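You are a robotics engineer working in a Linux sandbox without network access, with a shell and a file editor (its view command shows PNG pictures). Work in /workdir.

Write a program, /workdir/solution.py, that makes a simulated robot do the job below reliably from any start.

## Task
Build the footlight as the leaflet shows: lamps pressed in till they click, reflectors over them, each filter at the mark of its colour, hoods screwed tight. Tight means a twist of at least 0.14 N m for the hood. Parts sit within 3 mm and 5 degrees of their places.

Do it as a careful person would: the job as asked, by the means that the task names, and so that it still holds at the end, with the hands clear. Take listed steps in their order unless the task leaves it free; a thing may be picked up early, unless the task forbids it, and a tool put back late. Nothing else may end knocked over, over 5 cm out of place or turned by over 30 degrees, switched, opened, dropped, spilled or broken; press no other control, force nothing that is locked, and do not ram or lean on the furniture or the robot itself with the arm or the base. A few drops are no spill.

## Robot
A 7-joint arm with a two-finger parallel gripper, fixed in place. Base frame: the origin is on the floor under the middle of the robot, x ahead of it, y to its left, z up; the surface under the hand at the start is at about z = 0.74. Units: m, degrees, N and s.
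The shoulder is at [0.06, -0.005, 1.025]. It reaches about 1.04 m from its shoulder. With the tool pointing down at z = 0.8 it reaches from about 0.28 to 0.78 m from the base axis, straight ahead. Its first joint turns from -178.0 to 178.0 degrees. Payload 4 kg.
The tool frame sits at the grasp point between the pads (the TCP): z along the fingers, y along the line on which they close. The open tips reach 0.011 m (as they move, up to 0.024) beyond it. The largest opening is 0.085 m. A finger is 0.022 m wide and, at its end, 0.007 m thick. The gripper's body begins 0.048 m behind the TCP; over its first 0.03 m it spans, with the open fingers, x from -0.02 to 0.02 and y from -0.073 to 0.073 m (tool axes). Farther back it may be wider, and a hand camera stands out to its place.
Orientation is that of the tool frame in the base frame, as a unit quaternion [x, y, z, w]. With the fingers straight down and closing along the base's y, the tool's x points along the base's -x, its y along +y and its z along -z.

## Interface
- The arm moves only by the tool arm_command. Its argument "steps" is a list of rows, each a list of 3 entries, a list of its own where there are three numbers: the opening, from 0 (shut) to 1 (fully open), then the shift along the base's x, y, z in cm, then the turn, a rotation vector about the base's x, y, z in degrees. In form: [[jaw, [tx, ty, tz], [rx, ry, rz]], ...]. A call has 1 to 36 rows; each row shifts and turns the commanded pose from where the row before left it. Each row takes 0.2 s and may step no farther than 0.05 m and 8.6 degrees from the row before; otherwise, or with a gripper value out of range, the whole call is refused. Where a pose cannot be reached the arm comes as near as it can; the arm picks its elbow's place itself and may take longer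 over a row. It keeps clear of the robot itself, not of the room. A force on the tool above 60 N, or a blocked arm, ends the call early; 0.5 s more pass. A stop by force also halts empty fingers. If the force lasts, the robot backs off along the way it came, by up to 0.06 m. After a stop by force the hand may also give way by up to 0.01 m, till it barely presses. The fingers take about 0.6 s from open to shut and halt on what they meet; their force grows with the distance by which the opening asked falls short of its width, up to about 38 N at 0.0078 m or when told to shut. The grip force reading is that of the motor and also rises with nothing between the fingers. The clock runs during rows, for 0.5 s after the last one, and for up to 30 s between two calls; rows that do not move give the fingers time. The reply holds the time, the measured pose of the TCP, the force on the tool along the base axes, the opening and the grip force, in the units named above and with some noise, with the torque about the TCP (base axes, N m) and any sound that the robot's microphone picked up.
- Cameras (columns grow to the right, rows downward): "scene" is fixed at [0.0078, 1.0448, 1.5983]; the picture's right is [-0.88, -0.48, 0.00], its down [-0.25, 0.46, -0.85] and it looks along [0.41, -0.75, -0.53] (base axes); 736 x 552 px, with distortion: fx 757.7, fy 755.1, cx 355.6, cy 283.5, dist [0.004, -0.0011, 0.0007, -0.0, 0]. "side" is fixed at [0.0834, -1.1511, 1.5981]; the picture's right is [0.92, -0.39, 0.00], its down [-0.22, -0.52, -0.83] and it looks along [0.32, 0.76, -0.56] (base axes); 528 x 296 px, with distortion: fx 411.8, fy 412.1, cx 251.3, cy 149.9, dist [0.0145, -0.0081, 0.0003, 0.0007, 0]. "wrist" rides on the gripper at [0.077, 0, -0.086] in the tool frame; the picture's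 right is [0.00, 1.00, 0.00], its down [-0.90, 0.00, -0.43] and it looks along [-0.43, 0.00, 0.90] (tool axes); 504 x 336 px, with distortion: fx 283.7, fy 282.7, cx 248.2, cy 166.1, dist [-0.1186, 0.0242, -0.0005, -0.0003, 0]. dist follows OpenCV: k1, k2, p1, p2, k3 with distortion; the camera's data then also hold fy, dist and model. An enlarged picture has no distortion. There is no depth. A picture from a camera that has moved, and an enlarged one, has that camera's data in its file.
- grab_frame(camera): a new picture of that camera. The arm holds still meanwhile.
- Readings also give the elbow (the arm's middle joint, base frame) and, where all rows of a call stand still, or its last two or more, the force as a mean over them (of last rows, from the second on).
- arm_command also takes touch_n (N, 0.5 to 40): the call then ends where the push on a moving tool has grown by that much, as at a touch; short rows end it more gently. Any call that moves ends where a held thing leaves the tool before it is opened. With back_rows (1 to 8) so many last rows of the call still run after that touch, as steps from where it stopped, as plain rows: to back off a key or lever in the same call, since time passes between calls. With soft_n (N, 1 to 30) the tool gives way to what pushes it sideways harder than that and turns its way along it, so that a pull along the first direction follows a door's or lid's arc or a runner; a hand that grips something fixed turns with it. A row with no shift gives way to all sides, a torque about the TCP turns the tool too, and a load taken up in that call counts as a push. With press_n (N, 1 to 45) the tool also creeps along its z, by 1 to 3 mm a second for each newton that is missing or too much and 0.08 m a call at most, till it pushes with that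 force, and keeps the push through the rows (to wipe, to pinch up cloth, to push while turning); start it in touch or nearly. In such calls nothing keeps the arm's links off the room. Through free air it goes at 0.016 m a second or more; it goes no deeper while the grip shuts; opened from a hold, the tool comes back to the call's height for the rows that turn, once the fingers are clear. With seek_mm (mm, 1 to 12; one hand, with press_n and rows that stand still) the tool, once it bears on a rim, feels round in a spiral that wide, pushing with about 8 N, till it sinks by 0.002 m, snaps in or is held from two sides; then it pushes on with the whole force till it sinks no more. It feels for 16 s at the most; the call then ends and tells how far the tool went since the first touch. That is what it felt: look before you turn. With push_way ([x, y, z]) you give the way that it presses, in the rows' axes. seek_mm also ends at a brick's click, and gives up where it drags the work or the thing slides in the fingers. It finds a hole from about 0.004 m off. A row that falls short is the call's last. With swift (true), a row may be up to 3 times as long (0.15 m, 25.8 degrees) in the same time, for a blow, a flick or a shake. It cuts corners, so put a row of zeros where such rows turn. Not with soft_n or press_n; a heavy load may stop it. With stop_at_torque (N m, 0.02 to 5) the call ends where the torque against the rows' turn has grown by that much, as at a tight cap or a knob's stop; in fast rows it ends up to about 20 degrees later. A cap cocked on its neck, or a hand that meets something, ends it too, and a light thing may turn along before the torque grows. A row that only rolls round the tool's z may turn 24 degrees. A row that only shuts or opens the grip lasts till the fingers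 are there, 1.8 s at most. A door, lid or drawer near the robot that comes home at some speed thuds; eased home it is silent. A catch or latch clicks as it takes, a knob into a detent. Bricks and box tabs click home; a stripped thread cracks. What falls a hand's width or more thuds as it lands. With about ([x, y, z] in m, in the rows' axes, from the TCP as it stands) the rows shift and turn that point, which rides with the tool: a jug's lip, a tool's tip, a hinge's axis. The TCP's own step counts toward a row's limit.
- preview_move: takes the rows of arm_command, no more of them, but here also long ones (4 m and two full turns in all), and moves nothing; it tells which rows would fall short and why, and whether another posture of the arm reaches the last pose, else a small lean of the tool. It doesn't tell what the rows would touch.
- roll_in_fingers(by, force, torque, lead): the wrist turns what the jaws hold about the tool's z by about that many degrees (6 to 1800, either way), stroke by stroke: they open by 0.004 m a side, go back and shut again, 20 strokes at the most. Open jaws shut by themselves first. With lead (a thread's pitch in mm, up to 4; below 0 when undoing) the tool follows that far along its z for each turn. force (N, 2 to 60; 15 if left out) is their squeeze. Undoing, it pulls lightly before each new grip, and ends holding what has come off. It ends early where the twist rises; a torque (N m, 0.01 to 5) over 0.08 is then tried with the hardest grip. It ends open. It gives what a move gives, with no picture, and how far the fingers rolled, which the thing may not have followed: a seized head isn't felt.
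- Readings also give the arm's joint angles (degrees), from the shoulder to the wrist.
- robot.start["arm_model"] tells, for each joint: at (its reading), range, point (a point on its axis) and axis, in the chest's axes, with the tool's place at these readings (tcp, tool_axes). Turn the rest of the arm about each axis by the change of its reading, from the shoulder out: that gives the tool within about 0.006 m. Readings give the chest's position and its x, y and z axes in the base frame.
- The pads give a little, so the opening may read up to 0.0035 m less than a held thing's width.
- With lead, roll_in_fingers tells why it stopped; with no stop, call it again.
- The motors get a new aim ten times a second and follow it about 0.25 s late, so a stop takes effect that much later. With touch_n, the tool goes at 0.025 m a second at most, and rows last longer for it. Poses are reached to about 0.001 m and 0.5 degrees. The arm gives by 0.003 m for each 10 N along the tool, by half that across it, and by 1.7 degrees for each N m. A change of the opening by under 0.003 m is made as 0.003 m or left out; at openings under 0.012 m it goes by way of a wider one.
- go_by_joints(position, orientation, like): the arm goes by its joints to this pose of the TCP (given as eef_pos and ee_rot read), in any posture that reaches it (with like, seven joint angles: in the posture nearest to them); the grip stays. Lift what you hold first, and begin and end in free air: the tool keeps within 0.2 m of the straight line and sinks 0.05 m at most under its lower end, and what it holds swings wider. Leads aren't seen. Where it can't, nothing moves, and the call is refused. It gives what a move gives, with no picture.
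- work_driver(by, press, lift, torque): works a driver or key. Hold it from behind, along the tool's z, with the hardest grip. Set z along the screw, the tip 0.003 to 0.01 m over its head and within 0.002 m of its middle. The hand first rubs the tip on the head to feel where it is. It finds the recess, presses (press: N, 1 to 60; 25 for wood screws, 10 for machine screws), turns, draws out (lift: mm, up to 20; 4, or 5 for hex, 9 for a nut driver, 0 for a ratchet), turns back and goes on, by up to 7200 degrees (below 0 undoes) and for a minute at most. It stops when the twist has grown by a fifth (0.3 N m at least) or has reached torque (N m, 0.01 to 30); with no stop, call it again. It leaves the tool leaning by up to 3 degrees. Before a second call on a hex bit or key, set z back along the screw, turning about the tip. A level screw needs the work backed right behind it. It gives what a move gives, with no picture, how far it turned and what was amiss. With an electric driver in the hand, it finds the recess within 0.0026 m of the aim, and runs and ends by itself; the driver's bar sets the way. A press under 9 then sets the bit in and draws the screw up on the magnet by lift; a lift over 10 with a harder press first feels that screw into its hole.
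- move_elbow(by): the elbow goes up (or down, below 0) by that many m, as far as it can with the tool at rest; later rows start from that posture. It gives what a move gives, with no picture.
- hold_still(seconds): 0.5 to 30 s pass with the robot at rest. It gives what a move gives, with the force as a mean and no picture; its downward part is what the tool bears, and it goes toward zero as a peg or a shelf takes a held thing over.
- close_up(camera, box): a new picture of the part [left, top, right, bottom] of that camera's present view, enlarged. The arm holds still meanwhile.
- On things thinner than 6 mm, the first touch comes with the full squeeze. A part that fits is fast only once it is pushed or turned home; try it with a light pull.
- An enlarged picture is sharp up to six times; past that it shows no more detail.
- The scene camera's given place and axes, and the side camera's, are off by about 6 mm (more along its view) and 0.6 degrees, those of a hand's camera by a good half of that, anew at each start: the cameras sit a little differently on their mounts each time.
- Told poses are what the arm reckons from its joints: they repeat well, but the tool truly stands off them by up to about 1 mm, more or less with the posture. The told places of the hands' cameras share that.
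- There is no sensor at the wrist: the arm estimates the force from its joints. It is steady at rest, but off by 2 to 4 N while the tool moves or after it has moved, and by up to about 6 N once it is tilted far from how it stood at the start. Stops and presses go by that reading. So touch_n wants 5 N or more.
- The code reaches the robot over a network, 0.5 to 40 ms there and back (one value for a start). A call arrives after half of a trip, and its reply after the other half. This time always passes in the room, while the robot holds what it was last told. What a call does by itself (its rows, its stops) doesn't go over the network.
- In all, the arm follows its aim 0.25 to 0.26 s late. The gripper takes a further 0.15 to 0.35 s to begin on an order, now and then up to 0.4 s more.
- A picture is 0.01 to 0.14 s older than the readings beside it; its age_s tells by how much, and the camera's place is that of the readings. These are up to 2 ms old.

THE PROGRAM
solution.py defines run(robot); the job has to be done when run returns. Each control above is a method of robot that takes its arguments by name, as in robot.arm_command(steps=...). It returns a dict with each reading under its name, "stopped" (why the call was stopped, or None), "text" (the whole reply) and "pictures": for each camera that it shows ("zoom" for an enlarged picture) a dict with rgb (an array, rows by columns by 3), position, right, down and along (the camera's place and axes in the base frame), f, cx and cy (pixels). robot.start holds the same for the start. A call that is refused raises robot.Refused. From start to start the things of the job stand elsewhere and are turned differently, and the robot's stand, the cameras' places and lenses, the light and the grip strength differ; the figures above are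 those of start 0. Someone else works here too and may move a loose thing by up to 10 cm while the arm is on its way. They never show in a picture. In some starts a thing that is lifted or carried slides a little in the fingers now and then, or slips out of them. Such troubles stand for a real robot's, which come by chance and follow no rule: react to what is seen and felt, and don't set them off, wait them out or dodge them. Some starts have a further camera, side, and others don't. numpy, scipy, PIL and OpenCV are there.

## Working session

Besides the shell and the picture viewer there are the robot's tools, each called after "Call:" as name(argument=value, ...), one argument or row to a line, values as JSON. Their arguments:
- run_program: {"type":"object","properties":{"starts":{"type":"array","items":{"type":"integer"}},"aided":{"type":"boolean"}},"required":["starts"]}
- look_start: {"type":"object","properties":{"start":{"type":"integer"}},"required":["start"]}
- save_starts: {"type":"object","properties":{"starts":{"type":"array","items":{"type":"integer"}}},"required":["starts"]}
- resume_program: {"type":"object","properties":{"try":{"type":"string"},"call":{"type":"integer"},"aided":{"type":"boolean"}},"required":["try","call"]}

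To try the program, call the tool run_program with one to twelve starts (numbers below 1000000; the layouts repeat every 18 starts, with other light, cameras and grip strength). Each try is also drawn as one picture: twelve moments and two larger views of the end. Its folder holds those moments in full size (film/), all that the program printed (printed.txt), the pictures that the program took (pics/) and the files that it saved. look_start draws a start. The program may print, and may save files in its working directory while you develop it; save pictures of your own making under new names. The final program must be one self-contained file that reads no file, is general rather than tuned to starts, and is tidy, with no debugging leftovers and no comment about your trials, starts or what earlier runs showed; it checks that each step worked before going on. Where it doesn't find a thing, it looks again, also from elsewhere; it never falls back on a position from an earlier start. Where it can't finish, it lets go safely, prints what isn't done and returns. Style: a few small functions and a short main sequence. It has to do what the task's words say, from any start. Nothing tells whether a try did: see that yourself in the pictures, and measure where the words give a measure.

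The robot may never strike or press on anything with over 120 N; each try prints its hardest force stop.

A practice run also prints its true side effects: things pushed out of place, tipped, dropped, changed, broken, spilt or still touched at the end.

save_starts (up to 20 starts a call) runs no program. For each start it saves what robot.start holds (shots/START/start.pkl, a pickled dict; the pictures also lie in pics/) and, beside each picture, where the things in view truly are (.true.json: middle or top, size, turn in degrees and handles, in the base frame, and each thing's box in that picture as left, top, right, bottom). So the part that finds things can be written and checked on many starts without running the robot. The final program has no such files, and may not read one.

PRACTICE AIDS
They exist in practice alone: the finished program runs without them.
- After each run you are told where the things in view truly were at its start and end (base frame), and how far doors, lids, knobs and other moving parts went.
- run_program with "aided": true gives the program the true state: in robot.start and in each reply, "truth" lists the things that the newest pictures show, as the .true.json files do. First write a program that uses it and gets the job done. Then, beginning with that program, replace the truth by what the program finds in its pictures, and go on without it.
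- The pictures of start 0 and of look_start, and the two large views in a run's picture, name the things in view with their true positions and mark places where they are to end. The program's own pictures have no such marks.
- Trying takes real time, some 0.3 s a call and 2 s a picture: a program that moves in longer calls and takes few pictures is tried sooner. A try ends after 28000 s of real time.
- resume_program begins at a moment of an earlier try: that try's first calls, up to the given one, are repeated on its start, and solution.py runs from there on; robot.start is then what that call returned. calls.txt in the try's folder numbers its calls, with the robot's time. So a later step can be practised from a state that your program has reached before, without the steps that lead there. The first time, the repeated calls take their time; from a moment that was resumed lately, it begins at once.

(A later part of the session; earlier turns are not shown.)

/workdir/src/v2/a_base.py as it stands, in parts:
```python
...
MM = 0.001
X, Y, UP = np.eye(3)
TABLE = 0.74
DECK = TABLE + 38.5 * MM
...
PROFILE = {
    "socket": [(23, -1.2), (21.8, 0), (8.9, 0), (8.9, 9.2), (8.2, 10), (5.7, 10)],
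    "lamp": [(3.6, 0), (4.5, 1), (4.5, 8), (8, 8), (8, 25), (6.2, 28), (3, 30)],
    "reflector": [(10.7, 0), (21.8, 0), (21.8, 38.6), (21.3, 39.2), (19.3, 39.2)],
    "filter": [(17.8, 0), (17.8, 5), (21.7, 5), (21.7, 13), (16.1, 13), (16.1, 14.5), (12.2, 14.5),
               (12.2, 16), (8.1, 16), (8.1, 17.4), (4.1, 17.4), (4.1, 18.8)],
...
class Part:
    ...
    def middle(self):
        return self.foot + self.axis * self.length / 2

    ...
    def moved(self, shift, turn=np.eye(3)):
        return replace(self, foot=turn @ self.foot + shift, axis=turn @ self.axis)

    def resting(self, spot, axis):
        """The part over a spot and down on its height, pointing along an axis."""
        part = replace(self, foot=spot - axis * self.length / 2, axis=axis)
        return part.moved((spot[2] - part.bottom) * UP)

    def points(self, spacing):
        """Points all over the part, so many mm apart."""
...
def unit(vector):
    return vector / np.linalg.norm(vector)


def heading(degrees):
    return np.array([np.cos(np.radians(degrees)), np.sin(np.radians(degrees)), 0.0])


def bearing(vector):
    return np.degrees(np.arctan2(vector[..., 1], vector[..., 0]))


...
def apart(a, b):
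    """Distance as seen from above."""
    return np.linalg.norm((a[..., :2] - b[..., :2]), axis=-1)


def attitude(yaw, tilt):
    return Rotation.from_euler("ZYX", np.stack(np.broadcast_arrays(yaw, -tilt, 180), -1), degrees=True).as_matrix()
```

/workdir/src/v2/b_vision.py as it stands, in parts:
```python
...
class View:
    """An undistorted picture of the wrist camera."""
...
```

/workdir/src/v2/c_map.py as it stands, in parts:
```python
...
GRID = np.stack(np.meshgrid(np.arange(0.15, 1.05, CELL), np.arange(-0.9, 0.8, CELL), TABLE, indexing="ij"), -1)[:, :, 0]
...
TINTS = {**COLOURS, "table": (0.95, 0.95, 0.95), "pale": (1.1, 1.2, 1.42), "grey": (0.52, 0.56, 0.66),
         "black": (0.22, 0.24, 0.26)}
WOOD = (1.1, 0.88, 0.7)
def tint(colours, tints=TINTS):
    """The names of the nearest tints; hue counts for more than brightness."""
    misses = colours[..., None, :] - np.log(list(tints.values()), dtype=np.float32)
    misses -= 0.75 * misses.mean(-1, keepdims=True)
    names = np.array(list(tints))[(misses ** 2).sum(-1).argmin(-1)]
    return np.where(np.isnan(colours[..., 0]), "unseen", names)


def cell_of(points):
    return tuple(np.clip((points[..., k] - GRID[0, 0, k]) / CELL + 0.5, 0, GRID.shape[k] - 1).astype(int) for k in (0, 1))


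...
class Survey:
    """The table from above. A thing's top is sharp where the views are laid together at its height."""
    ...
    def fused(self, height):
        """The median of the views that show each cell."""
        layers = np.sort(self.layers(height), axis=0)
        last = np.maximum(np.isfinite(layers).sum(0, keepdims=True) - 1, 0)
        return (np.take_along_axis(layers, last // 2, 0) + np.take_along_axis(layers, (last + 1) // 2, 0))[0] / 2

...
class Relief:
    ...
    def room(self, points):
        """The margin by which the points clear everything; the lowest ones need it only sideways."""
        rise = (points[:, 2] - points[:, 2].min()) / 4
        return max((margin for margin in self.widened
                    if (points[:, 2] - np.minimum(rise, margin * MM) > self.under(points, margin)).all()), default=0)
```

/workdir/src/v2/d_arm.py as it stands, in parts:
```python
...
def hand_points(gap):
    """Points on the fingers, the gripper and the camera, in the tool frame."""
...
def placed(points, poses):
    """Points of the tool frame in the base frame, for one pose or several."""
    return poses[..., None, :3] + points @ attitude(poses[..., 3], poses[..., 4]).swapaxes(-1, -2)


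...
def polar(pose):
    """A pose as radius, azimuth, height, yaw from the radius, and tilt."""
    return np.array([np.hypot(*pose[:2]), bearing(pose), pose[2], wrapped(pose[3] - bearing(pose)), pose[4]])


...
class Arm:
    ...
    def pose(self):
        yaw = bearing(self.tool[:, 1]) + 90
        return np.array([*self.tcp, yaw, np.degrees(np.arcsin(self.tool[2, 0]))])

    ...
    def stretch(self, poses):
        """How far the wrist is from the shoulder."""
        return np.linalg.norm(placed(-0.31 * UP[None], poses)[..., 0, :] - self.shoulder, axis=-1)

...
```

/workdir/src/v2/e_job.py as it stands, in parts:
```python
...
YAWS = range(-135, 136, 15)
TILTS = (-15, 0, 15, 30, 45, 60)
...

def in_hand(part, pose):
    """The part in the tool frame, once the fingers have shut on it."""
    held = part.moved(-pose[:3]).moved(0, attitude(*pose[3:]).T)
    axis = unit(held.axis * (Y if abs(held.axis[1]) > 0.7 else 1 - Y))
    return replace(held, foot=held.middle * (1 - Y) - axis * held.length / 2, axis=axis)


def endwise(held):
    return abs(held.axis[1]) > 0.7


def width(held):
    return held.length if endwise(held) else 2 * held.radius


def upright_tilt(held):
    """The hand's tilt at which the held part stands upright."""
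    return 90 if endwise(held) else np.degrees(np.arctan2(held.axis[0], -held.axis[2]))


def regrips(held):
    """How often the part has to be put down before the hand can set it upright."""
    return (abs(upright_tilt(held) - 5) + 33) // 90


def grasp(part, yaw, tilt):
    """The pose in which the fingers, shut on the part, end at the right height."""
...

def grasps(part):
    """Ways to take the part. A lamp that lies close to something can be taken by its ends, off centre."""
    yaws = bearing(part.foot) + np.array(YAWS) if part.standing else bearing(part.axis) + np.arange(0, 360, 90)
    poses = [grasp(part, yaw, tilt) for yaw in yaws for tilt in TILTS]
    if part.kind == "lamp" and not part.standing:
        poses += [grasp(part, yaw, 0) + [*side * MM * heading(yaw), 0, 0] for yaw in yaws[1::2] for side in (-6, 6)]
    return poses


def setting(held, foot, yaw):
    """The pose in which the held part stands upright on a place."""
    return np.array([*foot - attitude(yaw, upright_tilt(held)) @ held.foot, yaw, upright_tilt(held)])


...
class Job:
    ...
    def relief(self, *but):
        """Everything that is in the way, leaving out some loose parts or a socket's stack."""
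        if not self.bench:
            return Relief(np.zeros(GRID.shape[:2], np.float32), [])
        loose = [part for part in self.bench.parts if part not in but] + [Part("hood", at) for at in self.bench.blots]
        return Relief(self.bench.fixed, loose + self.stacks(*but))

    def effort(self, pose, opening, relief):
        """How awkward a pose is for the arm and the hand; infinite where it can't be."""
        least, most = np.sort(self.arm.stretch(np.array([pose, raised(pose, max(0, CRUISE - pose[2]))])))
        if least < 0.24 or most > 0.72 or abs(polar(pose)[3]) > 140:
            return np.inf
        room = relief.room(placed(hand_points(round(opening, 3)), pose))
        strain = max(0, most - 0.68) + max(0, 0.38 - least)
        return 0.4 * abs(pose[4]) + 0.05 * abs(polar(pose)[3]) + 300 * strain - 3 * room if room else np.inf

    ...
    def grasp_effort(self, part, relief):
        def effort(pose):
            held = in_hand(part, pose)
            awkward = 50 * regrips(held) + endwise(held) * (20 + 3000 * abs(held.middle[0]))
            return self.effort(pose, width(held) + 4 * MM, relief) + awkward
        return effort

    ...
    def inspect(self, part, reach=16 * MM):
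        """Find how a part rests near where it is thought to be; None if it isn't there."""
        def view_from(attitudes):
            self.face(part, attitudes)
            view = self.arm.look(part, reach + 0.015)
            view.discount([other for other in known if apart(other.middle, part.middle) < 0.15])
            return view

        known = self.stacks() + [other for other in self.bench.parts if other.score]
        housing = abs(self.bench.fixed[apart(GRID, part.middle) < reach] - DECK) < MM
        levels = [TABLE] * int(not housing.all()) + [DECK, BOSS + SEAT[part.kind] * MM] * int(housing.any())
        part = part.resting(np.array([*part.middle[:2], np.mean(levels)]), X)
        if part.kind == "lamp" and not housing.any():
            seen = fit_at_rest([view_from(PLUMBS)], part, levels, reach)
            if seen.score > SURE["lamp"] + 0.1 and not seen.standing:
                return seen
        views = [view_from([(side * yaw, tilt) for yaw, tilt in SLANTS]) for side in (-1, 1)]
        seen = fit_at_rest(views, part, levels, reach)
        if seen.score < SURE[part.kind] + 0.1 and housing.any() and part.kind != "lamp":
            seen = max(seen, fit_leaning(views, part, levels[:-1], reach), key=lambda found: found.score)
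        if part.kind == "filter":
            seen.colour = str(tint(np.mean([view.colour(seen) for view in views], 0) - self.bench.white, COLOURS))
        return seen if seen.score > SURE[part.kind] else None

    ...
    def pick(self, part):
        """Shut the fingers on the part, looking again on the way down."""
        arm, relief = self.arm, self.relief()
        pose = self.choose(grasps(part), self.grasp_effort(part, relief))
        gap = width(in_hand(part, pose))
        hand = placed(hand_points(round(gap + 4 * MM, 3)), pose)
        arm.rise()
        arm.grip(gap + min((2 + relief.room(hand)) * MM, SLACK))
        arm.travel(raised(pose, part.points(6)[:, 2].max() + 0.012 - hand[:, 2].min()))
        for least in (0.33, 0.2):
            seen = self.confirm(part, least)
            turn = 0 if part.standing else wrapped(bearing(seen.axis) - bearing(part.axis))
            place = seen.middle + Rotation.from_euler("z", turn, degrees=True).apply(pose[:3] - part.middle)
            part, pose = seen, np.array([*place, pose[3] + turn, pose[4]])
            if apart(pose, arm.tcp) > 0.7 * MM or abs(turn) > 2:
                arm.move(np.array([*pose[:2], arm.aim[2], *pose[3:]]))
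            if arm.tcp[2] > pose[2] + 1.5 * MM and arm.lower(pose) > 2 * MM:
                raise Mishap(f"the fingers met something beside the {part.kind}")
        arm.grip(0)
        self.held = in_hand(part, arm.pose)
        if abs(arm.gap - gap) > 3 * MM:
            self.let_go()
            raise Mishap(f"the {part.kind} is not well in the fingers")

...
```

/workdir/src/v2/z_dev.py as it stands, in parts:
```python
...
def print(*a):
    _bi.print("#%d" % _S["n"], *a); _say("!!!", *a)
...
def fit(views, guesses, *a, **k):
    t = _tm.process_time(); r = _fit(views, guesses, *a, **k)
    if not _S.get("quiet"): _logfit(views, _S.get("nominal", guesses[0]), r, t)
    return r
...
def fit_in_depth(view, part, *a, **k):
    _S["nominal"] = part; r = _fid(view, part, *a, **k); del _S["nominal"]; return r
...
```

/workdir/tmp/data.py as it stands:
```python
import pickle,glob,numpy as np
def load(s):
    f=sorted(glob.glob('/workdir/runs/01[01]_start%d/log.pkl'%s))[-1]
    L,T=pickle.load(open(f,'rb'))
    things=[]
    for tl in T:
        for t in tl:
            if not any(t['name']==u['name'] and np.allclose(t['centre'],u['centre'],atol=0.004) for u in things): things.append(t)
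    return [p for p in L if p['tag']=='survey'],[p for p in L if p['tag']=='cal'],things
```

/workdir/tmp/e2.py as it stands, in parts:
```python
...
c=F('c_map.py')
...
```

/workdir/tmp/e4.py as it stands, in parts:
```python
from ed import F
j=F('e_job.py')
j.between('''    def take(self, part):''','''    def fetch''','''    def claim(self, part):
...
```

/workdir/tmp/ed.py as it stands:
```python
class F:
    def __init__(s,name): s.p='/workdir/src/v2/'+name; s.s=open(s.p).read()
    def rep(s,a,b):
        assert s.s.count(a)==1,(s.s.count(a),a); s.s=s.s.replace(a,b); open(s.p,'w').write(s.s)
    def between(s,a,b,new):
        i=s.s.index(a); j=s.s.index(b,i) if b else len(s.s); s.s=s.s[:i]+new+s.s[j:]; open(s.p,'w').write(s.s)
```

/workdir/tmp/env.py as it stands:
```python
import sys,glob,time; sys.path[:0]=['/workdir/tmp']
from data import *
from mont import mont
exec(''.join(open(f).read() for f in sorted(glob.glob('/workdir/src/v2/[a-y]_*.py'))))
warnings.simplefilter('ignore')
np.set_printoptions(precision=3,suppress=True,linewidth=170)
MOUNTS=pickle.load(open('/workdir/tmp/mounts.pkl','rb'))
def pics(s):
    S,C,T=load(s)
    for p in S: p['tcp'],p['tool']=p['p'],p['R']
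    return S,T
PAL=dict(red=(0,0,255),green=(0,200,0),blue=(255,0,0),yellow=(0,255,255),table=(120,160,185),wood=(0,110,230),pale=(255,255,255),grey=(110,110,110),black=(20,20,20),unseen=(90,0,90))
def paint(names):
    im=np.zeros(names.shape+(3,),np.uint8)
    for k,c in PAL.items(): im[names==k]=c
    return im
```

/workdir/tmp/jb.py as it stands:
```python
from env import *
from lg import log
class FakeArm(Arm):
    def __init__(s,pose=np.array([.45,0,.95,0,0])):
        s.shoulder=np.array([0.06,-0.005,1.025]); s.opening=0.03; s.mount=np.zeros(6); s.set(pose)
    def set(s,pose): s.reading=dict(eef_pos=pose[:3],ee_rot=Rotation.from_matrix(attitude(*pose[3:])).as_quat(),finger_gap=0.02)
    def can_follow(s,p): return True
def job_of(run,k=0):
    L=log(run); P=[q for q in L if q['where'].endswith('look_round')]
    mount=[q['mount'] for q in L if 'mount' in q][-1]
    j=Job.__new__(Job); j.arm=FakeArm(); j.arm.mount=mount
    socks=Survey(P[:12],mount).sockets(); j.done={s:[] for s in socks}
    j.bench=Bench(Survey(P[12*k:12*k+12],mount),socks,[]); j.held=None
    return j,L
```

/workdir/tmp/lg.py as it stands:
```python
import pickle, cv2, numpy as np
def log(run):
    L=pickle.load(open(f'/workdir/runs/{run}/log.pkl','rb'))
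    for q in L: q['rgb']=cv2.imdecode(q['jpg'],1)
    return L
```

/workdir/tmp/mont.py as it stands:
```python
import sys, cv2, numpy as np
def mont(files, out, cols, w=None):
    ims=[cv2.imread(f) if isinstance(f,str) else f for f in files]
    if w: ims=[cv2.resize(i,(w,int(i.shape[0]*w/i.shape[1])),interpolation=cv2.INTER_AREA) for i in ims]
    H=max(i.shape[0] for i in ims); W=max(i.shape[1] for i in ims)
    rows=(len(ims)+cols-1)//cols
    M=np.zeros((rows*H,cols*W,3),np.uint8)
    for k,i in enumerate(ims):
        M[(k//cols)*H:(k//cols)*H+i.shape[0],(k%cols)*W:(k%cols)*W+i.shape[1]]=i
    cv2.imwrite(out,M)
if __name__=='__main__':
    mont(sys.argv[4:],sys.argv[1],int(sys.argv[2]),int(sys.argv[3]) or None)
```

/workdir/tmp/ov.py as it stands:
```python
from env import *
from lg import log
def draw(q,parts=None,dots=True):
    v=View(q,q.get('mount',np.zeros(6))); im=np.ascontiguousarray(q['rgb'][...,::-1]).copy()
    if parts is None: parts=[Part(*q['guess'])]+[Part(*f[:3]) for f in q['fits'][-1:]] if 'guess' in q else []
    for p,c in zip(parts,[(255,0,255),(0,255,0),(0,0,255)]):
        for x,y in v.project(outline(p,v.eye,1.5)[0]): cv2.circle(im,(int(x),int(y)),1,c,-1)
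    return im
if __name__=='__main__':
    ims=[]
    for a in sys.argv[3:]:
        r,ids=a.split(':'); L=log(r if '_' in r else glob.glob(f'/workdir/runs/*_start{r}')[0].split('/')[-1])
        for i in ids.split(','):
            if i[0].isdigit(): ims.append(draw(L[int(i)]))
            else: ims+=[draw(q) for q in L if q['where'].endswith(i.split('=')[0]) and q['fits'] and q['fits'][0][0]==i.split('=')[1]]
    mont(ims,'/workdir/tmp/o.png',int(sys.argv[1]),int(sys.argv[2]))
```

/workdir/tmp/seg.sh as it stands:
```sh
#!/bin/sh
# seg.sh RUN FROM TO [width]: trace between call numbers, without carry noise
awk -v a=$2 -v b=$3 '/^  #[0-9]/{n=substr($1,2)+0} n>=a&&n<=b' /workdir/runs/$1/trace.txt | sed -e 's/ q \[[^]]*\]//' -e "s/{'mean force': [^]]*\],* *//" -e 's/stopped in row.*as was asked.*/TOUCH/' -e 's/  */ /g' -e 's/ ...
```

```bash
cd /workdir; grep -v '^  #' runs/023_start53/trace.txt | cut -c1-240 | sed -n '1,22p;60,95p'; echo; tmp/seg.sh 023_start57 262 340 170
```

```text
== find_housing
== look_round
    fit[12] find_housing socket 0.87 [ 557.7 -234.2  797.7] d [ 1.7 -0.2  6.2] ax [  0   0 100] 1s
    fit[13] find_housing socket 0.90 [ 555.6 -324.6  796.9] d [-2.4 -4.6  5.4] ax [  0   0 100] 1s
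    fit[14] find_housing socket 0.90 [ 554.2 -238.   796.6] d [-1.8 -4.   5.1] ax [  0   0 100] 1s
    fit[15] find_housing socket 0.91 [ 552.6 -152.5  796.5] d [-1.4 -4.5  5. ] ax [  0   0 100] 1s
    fit[16] find_housing socket 0.88 [551.4 -66.4 796.9] d [-0.6 -4.4  5.4] ax [  0   0 100] 1s
    fit[17] find_housing socket 0.89 [549.  -57.5 796.3] d [-3.   4.5  4.8] ax [  0   0 100] 1s
    fit[18] find_housing socket 0.90 [ 551.9 -143.7  796.3] d [-2.1  4.3  4.8] ax [  0   0 100] 1s
    fit[19] find_housing socket 0.88 [ 554.4 -229.9  796.2] d [-1.6  4.1  4.7] ax [  0   0 100] 1s
    fit[20] find_housing socket 0.90 [ 556.9 -315.5  796.6] d [-1.1  4.5  5.1] ax [  0   0 100] 1s
    mount [ 1.7  0.4  6.5 -0.9 -0.4 -0.2] [('yellow', array([ 555.5, -320. ,  786.5])), ('blue', array([ 553.6, -234. ,  786.5])), ('green', array([ 551.5, -148.2,  786.5])), ('red', array([549.4, -62.2, 786.5]))]
    parts h[ 448 -451] h[ 752 -599] h[ 608 -511] h[ 504 -621] bf[714 -59] yf[ 670 -303] rf[ 682 -129] gf[ 668 -373] r[616  44] r[598 120] r[736 154] r[756  68] l?[440 -67] l?[484 150] l?[366  62] l?[384 130] blots [844  -7] [ 940 -483]
== fetch lamp  [ 555.5 -320.   805.2]
== inspect lamp  [366.  62. 748.]
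    chose psi 0 tilt 0 stretch 0.37 0s
    fit[21] inspect lamp 0.66 [368.2  63.4 748. ] d [2.2 1.4 0. ] ax [-26 -96   0] 2s
== pick lamp  [368.2  63.4 748. ]
    chose psi 67 tilt 45 stretch 0.29 0s
    fit[22] confirm lamp 0.56 [368.1  64.3 748. ] d [-0.1  0.8  0. ] ax [-27 -96   0] 0s
    fit[23] confirm lamp 0.48 [368.1  64.3 748. ] d [-0.   0.1  0. ] ax [-27 -96   0] 0s
== put_on lamp  [ 555.5 -320.   805.2] socket yellow [ 555.5 -320.   791.5]
    fit[34] inspect lamp 0.57 [440.5 -67.4 748. ] d [0.5 0.6 0. ] ax [-99  -5   0] 2s
== pick lamp  [440.5 -67.4 748. ]
    chose psi 12 tilt 0 stretch 0.39 0s
    fit[35] confirm lamp 0.75 [441.2 -67.4 748. ] d [0.7 0.  0. ] ax [-99  -5   0] 0s
    fit[36] confirm lamp 0.68 [441.3 -67.2 748. ] d [0.1 0.1 0. ] ax [-99  -5   0] 0s
== put_aside
    chose psi 76 tilt 0 stretch 0.40 0s
== carry
    ways 62 0s [2 2 2 2 2 2 2 2 2 2 2]
== inspect lamp  [ 430.7 -140.5  748. ]
    chose psi 0 tilt 0 stretch 0.44 0s
    fit[37] inspect lamp 0.61 [ 430.9 -142.1  748. ] d [ 0.2 -1.6  0. ] ax [-54 -83   0] 2s
== pick lamp  [ 430.9 -142.1  748. ]
    chose psi 77 tilt 45 stretch 0.42 0s
    fit[38] confirm lamp 0.55 [ 431.2 -141.3  748. ] d [0.3 0.8 0. ] ax [-54 -83   0] 0s
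    fit[39] confirm lamp 0.49 [ 431.1 -141.5  748. ] d [-0.1 -0.2  0. ] ax [-54 -84   0] 0s
== put_on lamp  [ 551.5 -148.2  805.2] socket green [ 551.5 -148.2  791.5]
    chose psi -58 tilt -45 stretch 0.67 0s
== carry
    ways 87 0s [2 2 2 2 2 2 2 2 2 2 2 2 2 3 5 6 6 7 8 8 8]
    fit[40] check_held lamp 0.64 [ 552.4 -149.1  833.4] d [0.1 0.  0.6] ax [ 0  0 99] 0s
    fit[41] misfit lamp 0.54 [ 551.9 -148.8  805.3] d [ 0.4 -0.7  0.1] ax [ 0  2 99] 0s
== press_home socket green [ 551.5 -148.2  791.5] click
    chose psi 0 tilt 0 stretch 0.53 0s
== fetch lamp  [549.4 -62.2 805.2]
== inspect lamp  [484. 150. 748.]
    chose psi 0 tilt 0 stretch 0.49 0s
    fit[42] inspect lamp 0.51 [482.7 146.4 748. ] d [-1.3 -3.6  0. ] ax [52 85  0] 2s
== pick lamp  [482.7 146.4 748. ]
!!! Mishap: there is no room for the hand
== recover
== map_again
== look_round
== inspect lamp  [484. 150. 748.]
    chose psi 0 tilt 0 stretch 0.49 0s
    fit[55] inspect lamp 0.48 [482.7 146.2 748. ] d [-1.3 -3.8  0. ] ax [52 85  0] 2s

 fit[55] confirm reflector 0.80 [673.3 253.9 759.6] d [1.3 -2.1 0. ] ax [0 0 100]
 #270 arm_ 9 low t339 [673.7 253.1 772.2] F [-1.9 -2.1 -0.6] gap 54.0 
 fit[56] confirm reflector 0.81 [673. 253.7 759.6] d [-0.2 -0.1 0. ] ax [0 0 100]
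== put_on reflector [508.1 -77.4 806.4] socket green [508.1 -77.4 791.5]
 chose psi 0 tilt 0 stretch 0.47
 fit[57] check_held reflector 0.68 [502. -76. 853.5] d [-6.3 0.3 -7.1] ax [2 0 99]
 #279 arm_ 9 low t350 [513.6 -77.9 850.9] F [-1.7 1.2 1.7] gap 43.2 TOUCH
 #280 arm_ 6 {'press_n': 9, 'seek_mm': 5} t355 [507.4 -76.5 819.5] F [-1.6 -0.6 -0.4] gap 42.8 stopped in row 6: it sank and bears again, or is held from two sides; the c
 fit[58] check_held reflector 0.65 [502.9 -75.8 861.4] d [1.2 0.3 1.5] ax [0 0 99]
 #284 arm_ 9 low t359 [512.9 -77.7 850. ] F [-2.1 -0.8 1.4] gap 42.8 TOUCH
 #285 arm_ 6 {'press_n': 9, 'seek_mm': 5} t364 [507.1 -77.2 819.6] F [-1.5 -1.8 1.4] gap 42.8 stopped in row 6: it sank and bears again, or is held from two sides; the co
!!! Mishap: the reflector does not go in
== put_aside
 chose psi 15 tilt 1 stretch 0.42
 #291 arm_ 5 low t371 [414.9 -220.9 777.6] F [-2.3 -1. 0.9] gap 42.8 
== inspect reflector [410. -222. 759.6]
 chose psi -40 tilt -25 stretch 0.60
 chose psi 40 tilt -25 stretch 0.59
 fit[72] inspect reflector 0.87 [409.1 -222.7 759.6] d [-0.9 -0.7 -2.1] ax [0 0 99]
 parts h[474 -381] h[620 -401] h[532 -495] h[668 -493] rf[690 -75] yf[642 -167] bf[654 -1] gf[684 -257] r[409 -222] r[778 262] blots
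== review
 chose psi 0 tilt 0 stretch 0.58
 fit[73] misfit reflector 0.97 [519. -249.5 805.8] d [0.9 -0.4 -0.6] ax [0 0 99]
 chose psi 0 tilt 0 stretch 0.54
 fit[74] misfit reflector 0.97 [514. -163.3 806.1] d [0.7 -0.2 -0.3] ax [0 0 99]
== fetch reflector [508.1 -77.4 806.4]
== pick reflector [409.1 -222.7 759.6]
 chose psi 0 tilt 0 stretch 0.42
 fit[75] confirm reflector 0.82 [409.2 -223. 759.6] d [0.1 -0.3 0. ] ax [0 0 99]
```

```bash
cd /workdir; tmp/seg.sh 023_start50 246 330 170
```

```text
 #246 arm_ 9 low t309 [346. -263.2 818.4] F [-0.7 -0.3 1.1] gap 43.2 TOUCH
 fit[52] misfit reflector 0.93 [345.5 -263.2 806.2] d [-0.2 0.1 -0.2] ax [0 0 99]
== fetch reflector [427.2 -234.8 806.4]
== pick reflector [658. 190. 759.6]
 chose psi 0 tilt 0 stretch 0.63
 fit[53] confirm reflector 0.70 [658.8 188.2 759.6] d [0.8 -1.8 0. ] ax [0 0 100]
 #257 arm_ 9 low t322 [658.9 188.1 770.9] F [0.7 0.6 -0.1] gap 54.1 
 fit[54] confirm reflector 0.82 [659.3 188.6 759.6] d [0.5 0.3 0. ] ax [0 0 100]
== put_on reflector [427.2 -234.8 806.4] socket blue [427.2 -234.8 791.5]
 chose psi 0 tilt 0 stretch 0.44
 #262 arm_ 28 t326 [537.8 196.8 808.1] F [0.1 0.3 -0.1] gap 17.3 stopped in row 7: the held thing left the tool; the commanded pose is now the measured one {'stopped in r
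!!! Mishap: stopped in row 7: the held thing left the tool; the commanded pose is now the measured one
== inspect reflector [570. 194. 759.6]
 chose psi -55 tilt -25 stretch 0.68
 chose psi -130 tilt -25 stretch 0.46
 fit[68] inspect reflector 0.83 [571.9 191.9 759.6] d [1.9 -2.1 -2.1] ax [0 0 100]
 parts h[604 -671] h[402 -625] h[658 -387] h[370 -433] yf[712 -283] rf[736 -205] gf[750 -351] bf[766 -129] r[571 191] r[726 -11] r[862 136] blots [944 -35]
== review
 chose psi 0 tilt 0 stretch 0.46
 fit[69] misfit reflector 0.97 [345.3 -262.8 805.3] d [-0.4 0.6 -1.1] ax [0 0 99]
== fetch reflector [427.2 -234.8 806.4]
== pick reflector [571.9 191.9 759.6]
 chose psi 75 tilt 0 stretch 0.55
 fit[70] confirm reflector 0.42 [572.9 192.9 759.6] d [1. 0.9 0. ] ax [0 0 100]
 #314 arm_ 9 low t394 [572.7 193.1 770.6] F [0.3 0.3 0.6] gap 53.6 
 fit[71] confirm reflector 0.78 [572.3 192.2 759.6] d [-0.7 -0.7 0. ] ax [0 0 100]
== put_on reflector [427.2 -234.8 806.4] socket blue [427.2 -234.8 791.5]
 chose psi 0 tilt 0 stretch 0.45
 fit[72] check_held reflector 0.80 [427. -234.2 860. ] d [-0.8 0. -0.1] ax [0 0 99]
 #323 arm_ 9 low t405 [428.4 -234.7 818.2] F [0.1 -0.4 0.9] gap 42.8 TOUCH
 fit[73] misfit reflector 0.95 [427.3 -234.7 806.1] d [0.1 0.1 -0.3] ax [0 0 99]
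== fetch reflector [508.5 -206.3 806.4]
== pick reflector [726. -12. 759.6]
 chose psi 0 tilt 0 stretch 0.67
```

```bash
cd /workdir/tmp; grep -h 'check_held' ../runs/019*/trace.txt ../runs/02[0-3]*/trace.txt | grep -v lamp | sed -e 's/\[ */[/g' -e 's/  */ /g' | awk '{k=$3; $1="";$2="";$3=""; sub(/\[[^]]*\] d/,""); a[k]=a[k] " |" $0} END{for(k in a) print k, a[k] "\n"}' | sed -e 's/ [0-9]s//g' -e 's/ ax [^|]*//g' -e 's/  */ /g'| cut -c1-2200; python3 ov.py 2 640 023_start57:57,58 023_start50:70,72
```

```text
reflector | 0.73 [-1. -0.1 -2.6]| 0.69 [-0.9 -0. -2.2]| 0.67 [-0.7 0.4 -2.2]| 0.96 [-0. -0.1 -0.2]| 0.80 [0.2 0.1 0. ]| 0.77 [-0.2 0.5 -0.2]| 0.83 [-0.1 0. 0.1]| 0.78 [-0.2 -0.2 0.4]| 0.74 [-1.1 0.1 -2.7]| 0.70 [-1.4 0.6 -2.7]| 0.82 [-0.2 -0.1 -0.1]| 0.83 [0.3 -0.3 0.1]| 0.80 [0.9 -0.4 0.4]| 0.81 [0.7 -0.3 0.2]| 0.69 [0.7 -0.2 -1.8]| 0.98 [0.1 -1.7 -1.1]| 0.79 [0.1 -0.6 -0.7]| 0.78 [1.8 -1. 1.9]| 0.72 [0.8 -0.5 -0.1]| 0.65 [-7.7 2.2 -12. ]| 0.70 [3.3 2.1 3.6]| 0.82 [1.2 -1.8 1. ]| 0.76 [-0. -0.9 0.2]| 0.67 [-4.8 0.5 -6.5]| 0.65 [0. -0.7 0.4]| 0.81 [0.3 -0.2 0.2]| 0.81 [0.4 -0. 0.1]| 0.85 [0.2 0.1 0.2]| 0.98 [0. -0.9 -1. ]| 0.81 [-0.2 0. -0.2]| 0.79 [-0.6 -0. -0.5]| 0.78 [0.2 -0.2 -0.1]| 0.98 [-0.7 0.7 -0.7]| 0.80 [-0.5 -0.1 0. ]| 0.80 [-0.8 0. -0.1]| 0.80 [-0.4 -0.3 -0.5]| 0.93 [0.1 -0.5 -1.2]| 0.80 [0.3 -0. 0.1]| 0.82 [0.4 0.1 0.6]| 0.87 [0.3 0.2 0.6]| 0.85 [-0.8 0.4 0.8]| 0.83 [0.5 0.1 0.1]| 0.69 [-1.1 0.7 -2.7]| 0.69 [-1.1 0.2 -2.4]| 0.86 [0.7 0.1 0.3]| 0.80 [0.1 -0.4 0. ]| 0.84 [0.6 0.2 0.9]| 0.84 [-0. 0.2 -0.6]| 0.96 [0.3 -0.5 -0.7]| 0.77 [-0.5 0.5 -2.3]| 0.78 [0.9 -0.2 0.1]| 0.69 [-0.6 0.1 -2.1]| 0.97 [-0.2 0.3 -1.1]| 0.81 [0.3 -0.7 0.8]| 0.80 [0.2 -0.9 0.4]| 0.78 [0.4 -0.1 0.5]| 0.99 [-0.4 -1.1 -0.7]| 0.76 [-0.9 0.1 -2.6]| 0.68 [-1. -0.3 -2.6]| 0.68 [-6.3 0.3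 -7.1]| 0.65 [1.2 0.3 1.5]| 0.68 [-2.1 0.2 -2.9]| 0.97 [0.5 -1.3 0.1]

hood | 0.86 [0.9 -0.7 1. ]| 0.84 [0. -0.2 0.6]| 0.83 [0.3 -0.4 0.7]| 0.93 [0.6 -0.6 0.8]| 0.83 [1.2 -0.4 0.1]| 0.76 [0.7 0.3 0.4]| 0.70 [0.8 0.3 0.2]| 0.88 [0. 0.5 -0. ]| 0.81 [-0.1 -0.4 -0.3]| 0.79 [0.3 -0.2 0.3]| 0.90 [0.6 -0.3 0.1]| 0.92 [0.4 -0.6 0.1]| 0.81 [-0.6 0.1 -0.3]| 0.73 [0.6 -0.1 -0.6]| 0.80 [0.2 -0. -0.6]| 0.88 [0.2 -0.4 -0.7]| 0.82 [-0. -0.1 0.1]| 0.80 [0. -0.1 -0.3]| 0.80 [-0.1 -0.3 -0.5]| 0.93 [-0.4 -0.3 -0.7]| 0.83 [0.4 -0.2 0.7]| 0.83 [0.6 0.3 0.6]| 0.77 [-0.4 0.9 0.6]| 0.88 [-0.7 0.6 0.6]| 0.86 [0.5 -0.4 0.4]| 0.84 [0.3 -0.6 0.2]| 0.82 [0.2 -0.1 0.1]| 0.91 [0.1 -0.3 0.2]| 0.86 [0.1 -0.4 0.4]| 0.84 [0.1 -0.2 0.1]| 0.82 [0. -0.1 0.2]| 0.90 [0.5 -1.1 0.2]| 0.88 [0.1 0.1 0.5]| 0.89 [0.9 -0.2 0.2]| 0.93 [0.1 0.5 0.1]| 0.94 [0.4 -0.4 0. ]| 0.86 [-0.1 -0.2 -0.1]| 0.85 [0.3 -0.3 0.1]| 0.78 [0.2 -0.8 0.4]| 0.94 [-0.4 -0.5 0.4]| 0.80 [-0.6 -0.6 -0.4]| 0.81 [-0.1 -0.6 -0.1]| 0.77 [0.2 -0.7 0.1]| 0.88 [0.5 -1.8 0.6]

filter | 0.67 [-0.6 0.1 0.1]| 0.69 [0.2 0. -0.3]| 0.68 [-0.1 -0.3 -1.3]| 0.75 [-0.6 -0.3 0.1]| 0.59 [0.1 0.4 -0. ]| 0.62 [0.9 -0.4 0.6]| 0.84 [0.3 0.8 0.1]| 0.63 [-0.9 -0. -1.1]| 0.61 [-0.6 -0.3 -0.2]| 0.57 [-0.1 0.2 -0.6]| 0.77 [0.2 -0.6 0.2]| 0.64 [-1.1 0. -0.8]| 0.65 [0.2 0.5 0.4]| 0.71 [0.7 -0.4 0.5]| 0.67 [0.3 0.1 0.1]| 0.66 [-1.6 -0.3 -1.3]| 0.69 [0.1 0.9 -1.6]| 0.65 [-0.9 0.5 -0.5]| 0.63 [-0.4 -0.5 -1.3]| 0.69 [-0.5 0.5 -0.9]| 0.69 [-0.8 -0.7 -1.6]| 0.73 [-0.4 -0.3 -5.6]| 0.77 [0. -0.2 -1.2]| 0.59 [-1.3 0.3 -2.5]| 0.62 [1.1 -0.3 2.5]| 0.67 [0.8 0.3 -0.3]| 0.68 [-0.4 0.5 -0.5]| 0.64 [-1.1 -0.6 -1.3]| 0.69 [0.1 0.3 -0.3]| 0.69 [-0.6 0.7 -1.4]| 0.68 [0.2 0.5 -0.7]| 0.68 [-0.1 -0.3 0. ]| 0.73 [-0.8 -0.2 -1.2]| 0.64 [-0.6 0.2 -0.9]| 0.74 [-0.3 1.2 -1.6]| 0.63 [-0.4 -0.2 -0.9]| 0.63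 [0. -0.1 0.3]| 0.61 [0.1 0.4 -2.6]| 0.64 [-0.6 0.5 -1.3]| 0.82 [-0.4 0.6 -0.6]| 0.69 [0.4 -0.1 0. ]| 0.63 [-0.2 -0.2 0.2]| 0.65 [-0.6 -0.7 0.1]| 0.70 [-0.7 -0.2 -2.3]| 0.69 [0. -0. 0.2]| 0.80 [-0.6 -0.1 -0.9]| 0.59 [-0.4 0.2 -0.6]| 0.61 [-0.1 -0.6 -0.4]| 0.60 [-1.3 -0.2 -1.8]| 0.67 [-0.7 -0.6 -1.2]
```

View /workdir/tmp/o.png

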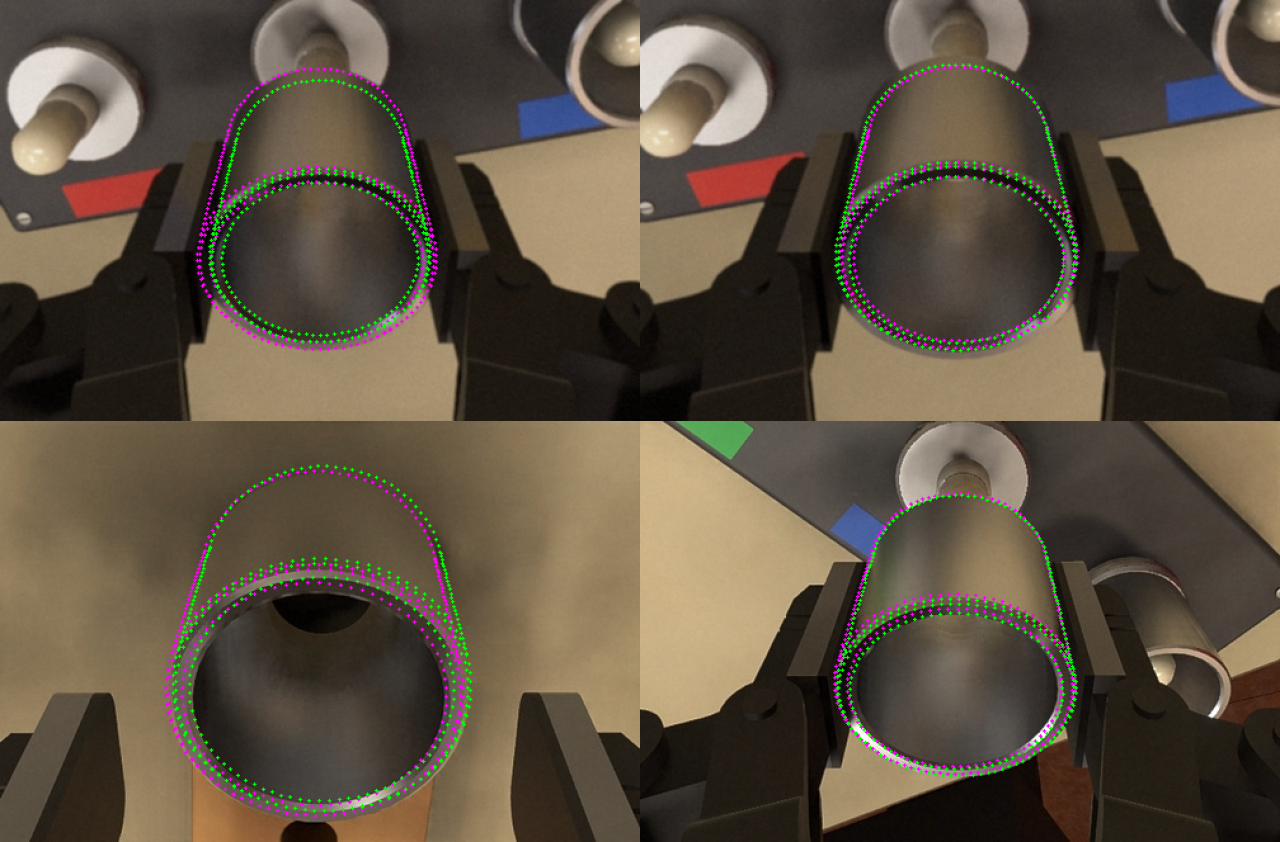

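```bash
cd /workdir/tmp; cat > s19.py <<'E'
from jb import *
from ov import draw
j,L=job_of('023_start53',0)
P=[q for q in L if q['where'].endswith('look_round')]
S=Survey(P[:12],j.arm.mount)
lamp=Part(*L[42]['fits'][-1][:3])
g=tint(S.fused(0.016),{**TINTS,'wood':WOOD}); im=paint(g); c=cell_of(lamp.middle)
m=(j.bench.fixed>0).astype(np.uint8); e=m-cv2.erode(m,np.ones((3,3),np.uint8)); im[e>0]=(0,0,0)
im[cell_of(lamp.points(1))]=(255,0,255)
ims=[cv2.resize(im[c[0]-50:c[0]+50,c[1]-75:c[1]+75],None,fx=4,fy=4,interpolation=0),draw(L[42])]
mont(ims,'o.png',2,600)
j.bench.parts=[p for p in j.bench.parts if p.kind!='lamp']
R=j.relief()
for p in grasps(lamp):
    h=in_hand(lamp,p); pts=placed(hand_points(round(width(h)+4*MM,3)),p)
    print(polar(p)[3:].round(),'E' if endwise(h) else ' ','%.2f'%j.arm.stretch(p),R.room(pts),j.grasp_effort(lamp,R)(p),end=' | ')
E
python3 s19.py
cat > s20.py <<'E'
from env import *
from lg import log
C=[]
for run in sorted(r.split('/')[-1] for a in ('019','02[023]') for r in glob.glob(f'/workdir/runs/{a}*')):
    L=log(run)
    for i,q in enumerate(L):
        w=q['where'].split('/')[-1]
        if w in ('check_held','confirm','misfit') and q['fits'] and q['fits'][0][0]!='lamp':
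            C.append((run,i,w,{k:v for k,v in q.items() if k!='rgb'}))
print(len(C),C[0][3].keys()); pickle.dump(C,open('cases.pkl','wb'))
E
python3 s20.py; cat lg.py
```

```text
[ 41. -15.]   0.52 0 inf | [41.  0.]   0.45 0 inf | [42. 15.]   0.39 0 inf | [42. 30.]   0.34 0 inf | [42. 45.]   0.31 0 inf | [42. 60.]   0.31 0 inf | [131. -15.] E 0.40 0 inf | [132.   0.] E 0.45 0 inf | [132.  15.] E 0.51 0 inf | [132.  30.] E 0.56 0 inf | [132.  45.] E 0.62 0 inf | [132.  60.] E 0.67 0 inf | [-138.  -15.]   0.39 0 inf | [-139.    0.]   0.45 0 inf | [-139.   15.]   0.52 0 inf | [-139.   30.]   0.59 0 inf | [-139.   45.]   0.65 0 inf | [-140.   60.]   0.70 0 inf | [-48. -15.] E 0.51 0 inf | [-48.   0.] E 0.45 0 inf | [-49.  15.] E 0.40 0 inf | [-49.  30.] E 0.37 0 inf | [-49.  45.] E 0.36 0 inf | [-49.  60.] E 0.37 0 inf | [132.   0.] E 0.46 0 inf | [131.   0.] E 0.45 0 inf | [-49.   0.] E 0.45 0 inf | [-48.   0.] E 0.46 0 inf | 712 dict_keys(['position', 'right', 'down', 'along', 'f', 'cx', 'cy', 'age_s', 'tcp', 'tool', 'id', 'jpg', 'fits', 'where', 'n', 'mount', 'guess', 'nviews', 'reach'])
import pickle, cv2, numpy as np
def log(run):
    L=pickle.load(open(f'/workdir/runs/{run}/log.pkl','rb'))
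    for q in L: q['rgb']=cv2.imdecode(q['jpg'],1)
    return L
```

View /workdir/tmp/o.png

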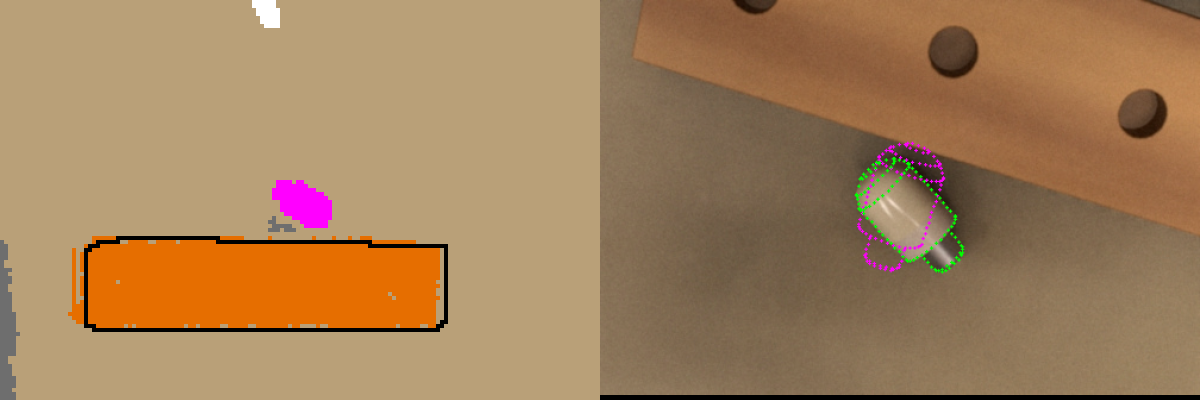

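```bash
cd /workdir/tmp; cat > e5.py <<'E'
from ed import F
j=F('e_job.py')
j.between('def in_hand(','def regrips','''def in_hand(part, pose):
    """The part in the tool frame, once the fingers have shut on it."""
    held = part.moved(-pose[:3]).moved(0, attitude(*pose[3:]).T)
    axis = held.axis if endwise(held) else unit(held.axis * (1 - Y))
    return replace(held, foot=held.middle * (1 - Y) - axis * held.length / 2, axis=axis)


def endwise(held):
    """Whether the fingers hold the part by its ends or corner to corner."""
    return abs(held.axis[1]) > 0.4


def width(held):
    radii, heights = MM * np.array(PROFILE[held.kind]).T
    sides, levels = radii * np.hypot(*held.axis[::2]), heights * held.axis[1]
    return (sides + levels).max() + (sides - levels).max()


def upright_tilt(held):
    """The hand's tilt at which the held part stands upright."""
    return 90 if endwise(held) else np.degrees(np.arctan2(held.axis[0], -held.axis[2]))


''')
j.between('def grasps(part):','def setting(','''def grasps(part):
    """Ways to take the part. One that lies close to something can also be pinched aslant and off centre."""
    if part.standing:
        return [grasp(part, bearing(part.foot) + yaw, tilt) for yaw in YAWS for tilt in TILTS]
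    square = [grasp(part, bearing(part.axis) + yaw, tilt) for yaw in range(0, 360, 90) for tilt in TILTS]
    aslant = [grasp(part, bearing(part.axis) + yaw, 0) for yaw in range(0, 360, 15) if 15 < yaw % 180 < 165]
    return square + [pose + [*side * MM * heading(pose[3]), 0, 0] for pose in aslant for side in (-6, 0, 6)]


''')
j.rep('''endwise(held) * (20 + 3000 * abs(held.middle[0]))''','''endwise(held) * (120 - 100 * abs(held.axis[1]) + 3000 * abs(held.middle[0]))''')
j.rep('''or abs(polar(pose)[3]) > 140:''','''or abs(polar(pose)[3]) > 140 or opening > 0.085:''')
j.rep('''        if abs(arm.gap - gap) > 3 * MM:
''','''        if not (8 * MM if endwise(self.held) else gap - 3 * MM) < arm.gap < gap + 3 * MM:
''')
j.between('''        housing = abs(self.bench.fixed''','''        part = part.resting(''','''        levels = list(np.unique(np.maximum(self.bench.fixed[apart(GRID, part.middle) < reach], TABLE)))
        housing = abs(levels[-1] - DECK) < MM
        levels = [level for level in (TABLE, RACK, DECK) if min(abs(np.subtract(levels, level))) < MM / 10] or [TABLE]
''') if 0 else None
E
python3 e5.py; python3 s19.py | tr '|' '\n' | grep -v inf
cat > s21.py <<'E'
from env import *
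C=pickle.load(open('cases.pkl','rb'))
def cases(where,kind):
    for run,i,w,q in C:
        if w==where and q['fits'][0][0]==kind:
            q['rgb']=cv2.imdecode(q['jpg'],1); yield run,i,q,View(q,q['mount']),Part(*q['guess'])
if __name__=='__main__':
  for prof in ([(10.7, 0), (21.8, 0), (21.8, 38.6), (21.3, 39.2), (19.3, 39.2)],[(10.7, 0), (21.8, 0), (21.7, 39), (19.3, 39.2)])[int(sys.argv[1])::2]:
    PROFILE['reflector']=prof; out=[]
    for run,i,q,v,g in cases('check_held','reflector'):
        a=fit([v],[g],(X,Y,UP),[q['tool'][:,1]],reach=2*MM,blur=3)
        b=fit([v],[g.moved(-s*MM*UP) for s in range(0,15,2)],(X,Y,UP),[q['tool'][:,1]],reach=3*MM,blur=3)
        c=fit_in_depth(v,g,range(-4,17,4),[q['tool'][:,1]],reach=12*MM)
        out.append([(p.score,np.linalg.norm(p.middle-g.middle)*1000) for p in (a,b,c)])
    out=np.array(out)
    for k in range(3): print('abc'[k],' '.join('%d/%.1f'%(s*100,d) for s,d in out[:,k]))
E
python3 s21.py 0 > a.txt & python3 s21.py 1 > b.txt; wait; cat a.txt; echo; cat b.txt
```

```text
 [-34.   0.] E 0.45 6 75.09582422627403 
 [-19.   0.] E 0.45 10 72.32779733776988 
 [-18.   0.] E 0.45 6 66.31692314797446 
 [-3.  0.] E 0.45 6 99.46082445403705 
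 [-3.  0.] E 0.45 2 93.45878540776361 
 [12.  0.] E 0.45 2 132.58747645927238 
 
a 60/1.7 59/1.0 75/0.8 95/0.4 80/0.2 77/0.6 82/0.1 77/0.5 60/1.9 69/3.1 81/0.3 82/0.4 80/1.0 80/0.8 75/1.7 98/2.0 78/1.0 78/2.7 80/3.1 54/3.8 69/0.5 72/2.3 75/0.9 71/0.9 65/0.6 80/0.4 80/0.4 84/0.3 98/1.9 80/0.2 79/0.7 77/0.3 98/1.3 80/0.5 79/0.8 79/0.7 93/1.4 80/0.3 82/0.8 86/0.7 84/1.7 82/0.5 68/3.0 57/1.0 85/0.8 79/0.4 83/1.1 83/0.5 96/1.0 83/0.4 58/2.2 75/0.8 97/1.4 80/1.1 80/1.0 78/0.6 99/1.2 62/1.2 62/1.1 59/1.2 64/0.5 56/1.4 96/1.2
b 73/2.8 68/2.1 75/0.8 84/2.6 80/0.2 77/0.5 82/0.1 78/0.5 74/1.0 69/2.9 81/0.3 83/0.4 80/1.0 80/0.8 76/1.6 98/2.0 79/0.9 78/2.8 80/3.1 86/2.4 69/0.5 82/2.2 75/0.9 77/2.7 65/0.6 80/0.4 81/0.4 85/0.3 98/2.0 80/0.2 79/0.7 77/0.3 98/1.2 80/0.5 79/0.8 79/0.7 93/1.3 80/0.3 82/0.8 86/0.7 84/1.6 74/3.6 68/2.9 67/2.8 85/0.8 79/0.3 83/1.1 83/0.5 96/0.9 82/0.4 73/2.5 75/0.7 96/1.2 77/2.3 80/0.9 78/0.6 99/1.3 75/2.6 68/3.2 63/4.1 64/1.2 68/3.4 96/1.3
c 78/0.6 68/2.2 67/6.8 85/2.4 80/0.2 76/0.6 83/0.1 77/0.5 73/2.9 69/2.9 81/0.2 82/0.4 80/1.0 80/0.8 69/1.8 98/1.9 79/0.9 77/2.8 80/3.2 64/14.5 69/5.3 81/2.3 75/0.9 77/2.7 65/1.2 80/0.5 81/0.4 85/0.3 98/2.7 80/0.2 79/0.8 77/0.3 98/1.2 80/0.5 79/0.8 79/0.7 93/1.3 80/0.3 82/0.8 86/0.7 84/1.2 82/0.5 69/3.0 68/2.7 85/0.8 79/0.4 83/1.1 83/0.6 96/0.9 76/2.4 77/1.0 69/2.2 95/0.9 80/1.1 80/1.0 78/0.6 99/1.2 75/2.8 68/2.8 67/9.4 64/1.9 68/3.4 96/1.4

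a 63/1.8 73/2.6 74/0.7 95/0.8 79/0.5 78/1.3 82/0.3 80/0.7 77/0.3 74/2.7 80/0.9 82/0.5 79/0.5 79/0.7 76/1.7 98/2.2 87/0.7 75/1.2 76/0.8 54/4.4 68/4.9 78/1.9 79/0.8 71/2.5 64/0.3 79/0.1 81/0.3 82/0.4 98/2.8 76/0.9 80/1.7 77/0.3 98/1.7 74/0.3 77/1.0 80/0.7 93/2.3 80/0.1 80/0.4 85/0.9 82/1.2 81/0.6 77/0.4 75/0.4 86/0.9 81/0.3 83/1.2 85/1.1 96/1.4 60/3.0 76/0.9 74/0.4 97/1.7 79/0.5 78/0.9 77/0.8 99/1.6 64/1.3 63/1.2 56/1.0 60/0.4 72/1.0 96/1.2
b 77/2.8 73/2.7 74/0.7 95/0.8 79/0.5 80/4.1 82/1.1 80/0.7 75/2.6 74/3.9 80/0.8 82/0.5 80/2.8 79/2.4 76/1.7 86/2.6 87/0.7 78/2.6 77/0.8 64/1.5 67/4.4 79/1.9 79/0.8 77/2.5 64/0.3 80/2.8 82/0.3 82/0.4 87/2.5 76/3.9 81/4.4 80/4.0 98/1.7 74/0.8 77/3.1 80/3.2 94/2.5 80/0.1 80/0.4 85/1.0 82/1.2 81/0.6 78/0.3 75/0.4 86/0.9 80/0.3 83/1.2 85/1.2 96/1.4 78/2.8 78/2.5 77/2.5 97/1.6 80/2.8 80/3.4 77/0.7 99/2.0 78/0.4 72/3.7 69/1.0 63/3.6 72/1.3 96/1.3
c 76/2.5 74/2.9 73/2.0 95/0.9 79/0.6 80/4.0 82/0.2 80/0.7 77/0.3 74/3.9 80/0.9 80/0.7 80/2.8 80/2.4 76/1.8 98/2.2 87/0.7 78/2.6 77/1.4 65/17.1 67/4.4 76/2.1 79/0.8 70/2.5 78/10.3 80/0.2 81/0.3 82/0.4 98/2.2 76/3.8 81/4.4 79/3.5 98/1.7 76/2.8 77/3.1 80/3.3 93/1.8 80/0.1 80/0.4 85/1.0 82/1.2 81/0.6 78/0.3 75/0.3 86/0.9 80/0.4 83/1.2 85/1.2 96/1.4 77/0.1 78/2.4 75/2.5 96/1.2 80/2.7 80/3.4 77/0.8 92/2.2 77/2.7 73/0.9 69/3.8 69/5.3 72/1.0 96/1.1
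```

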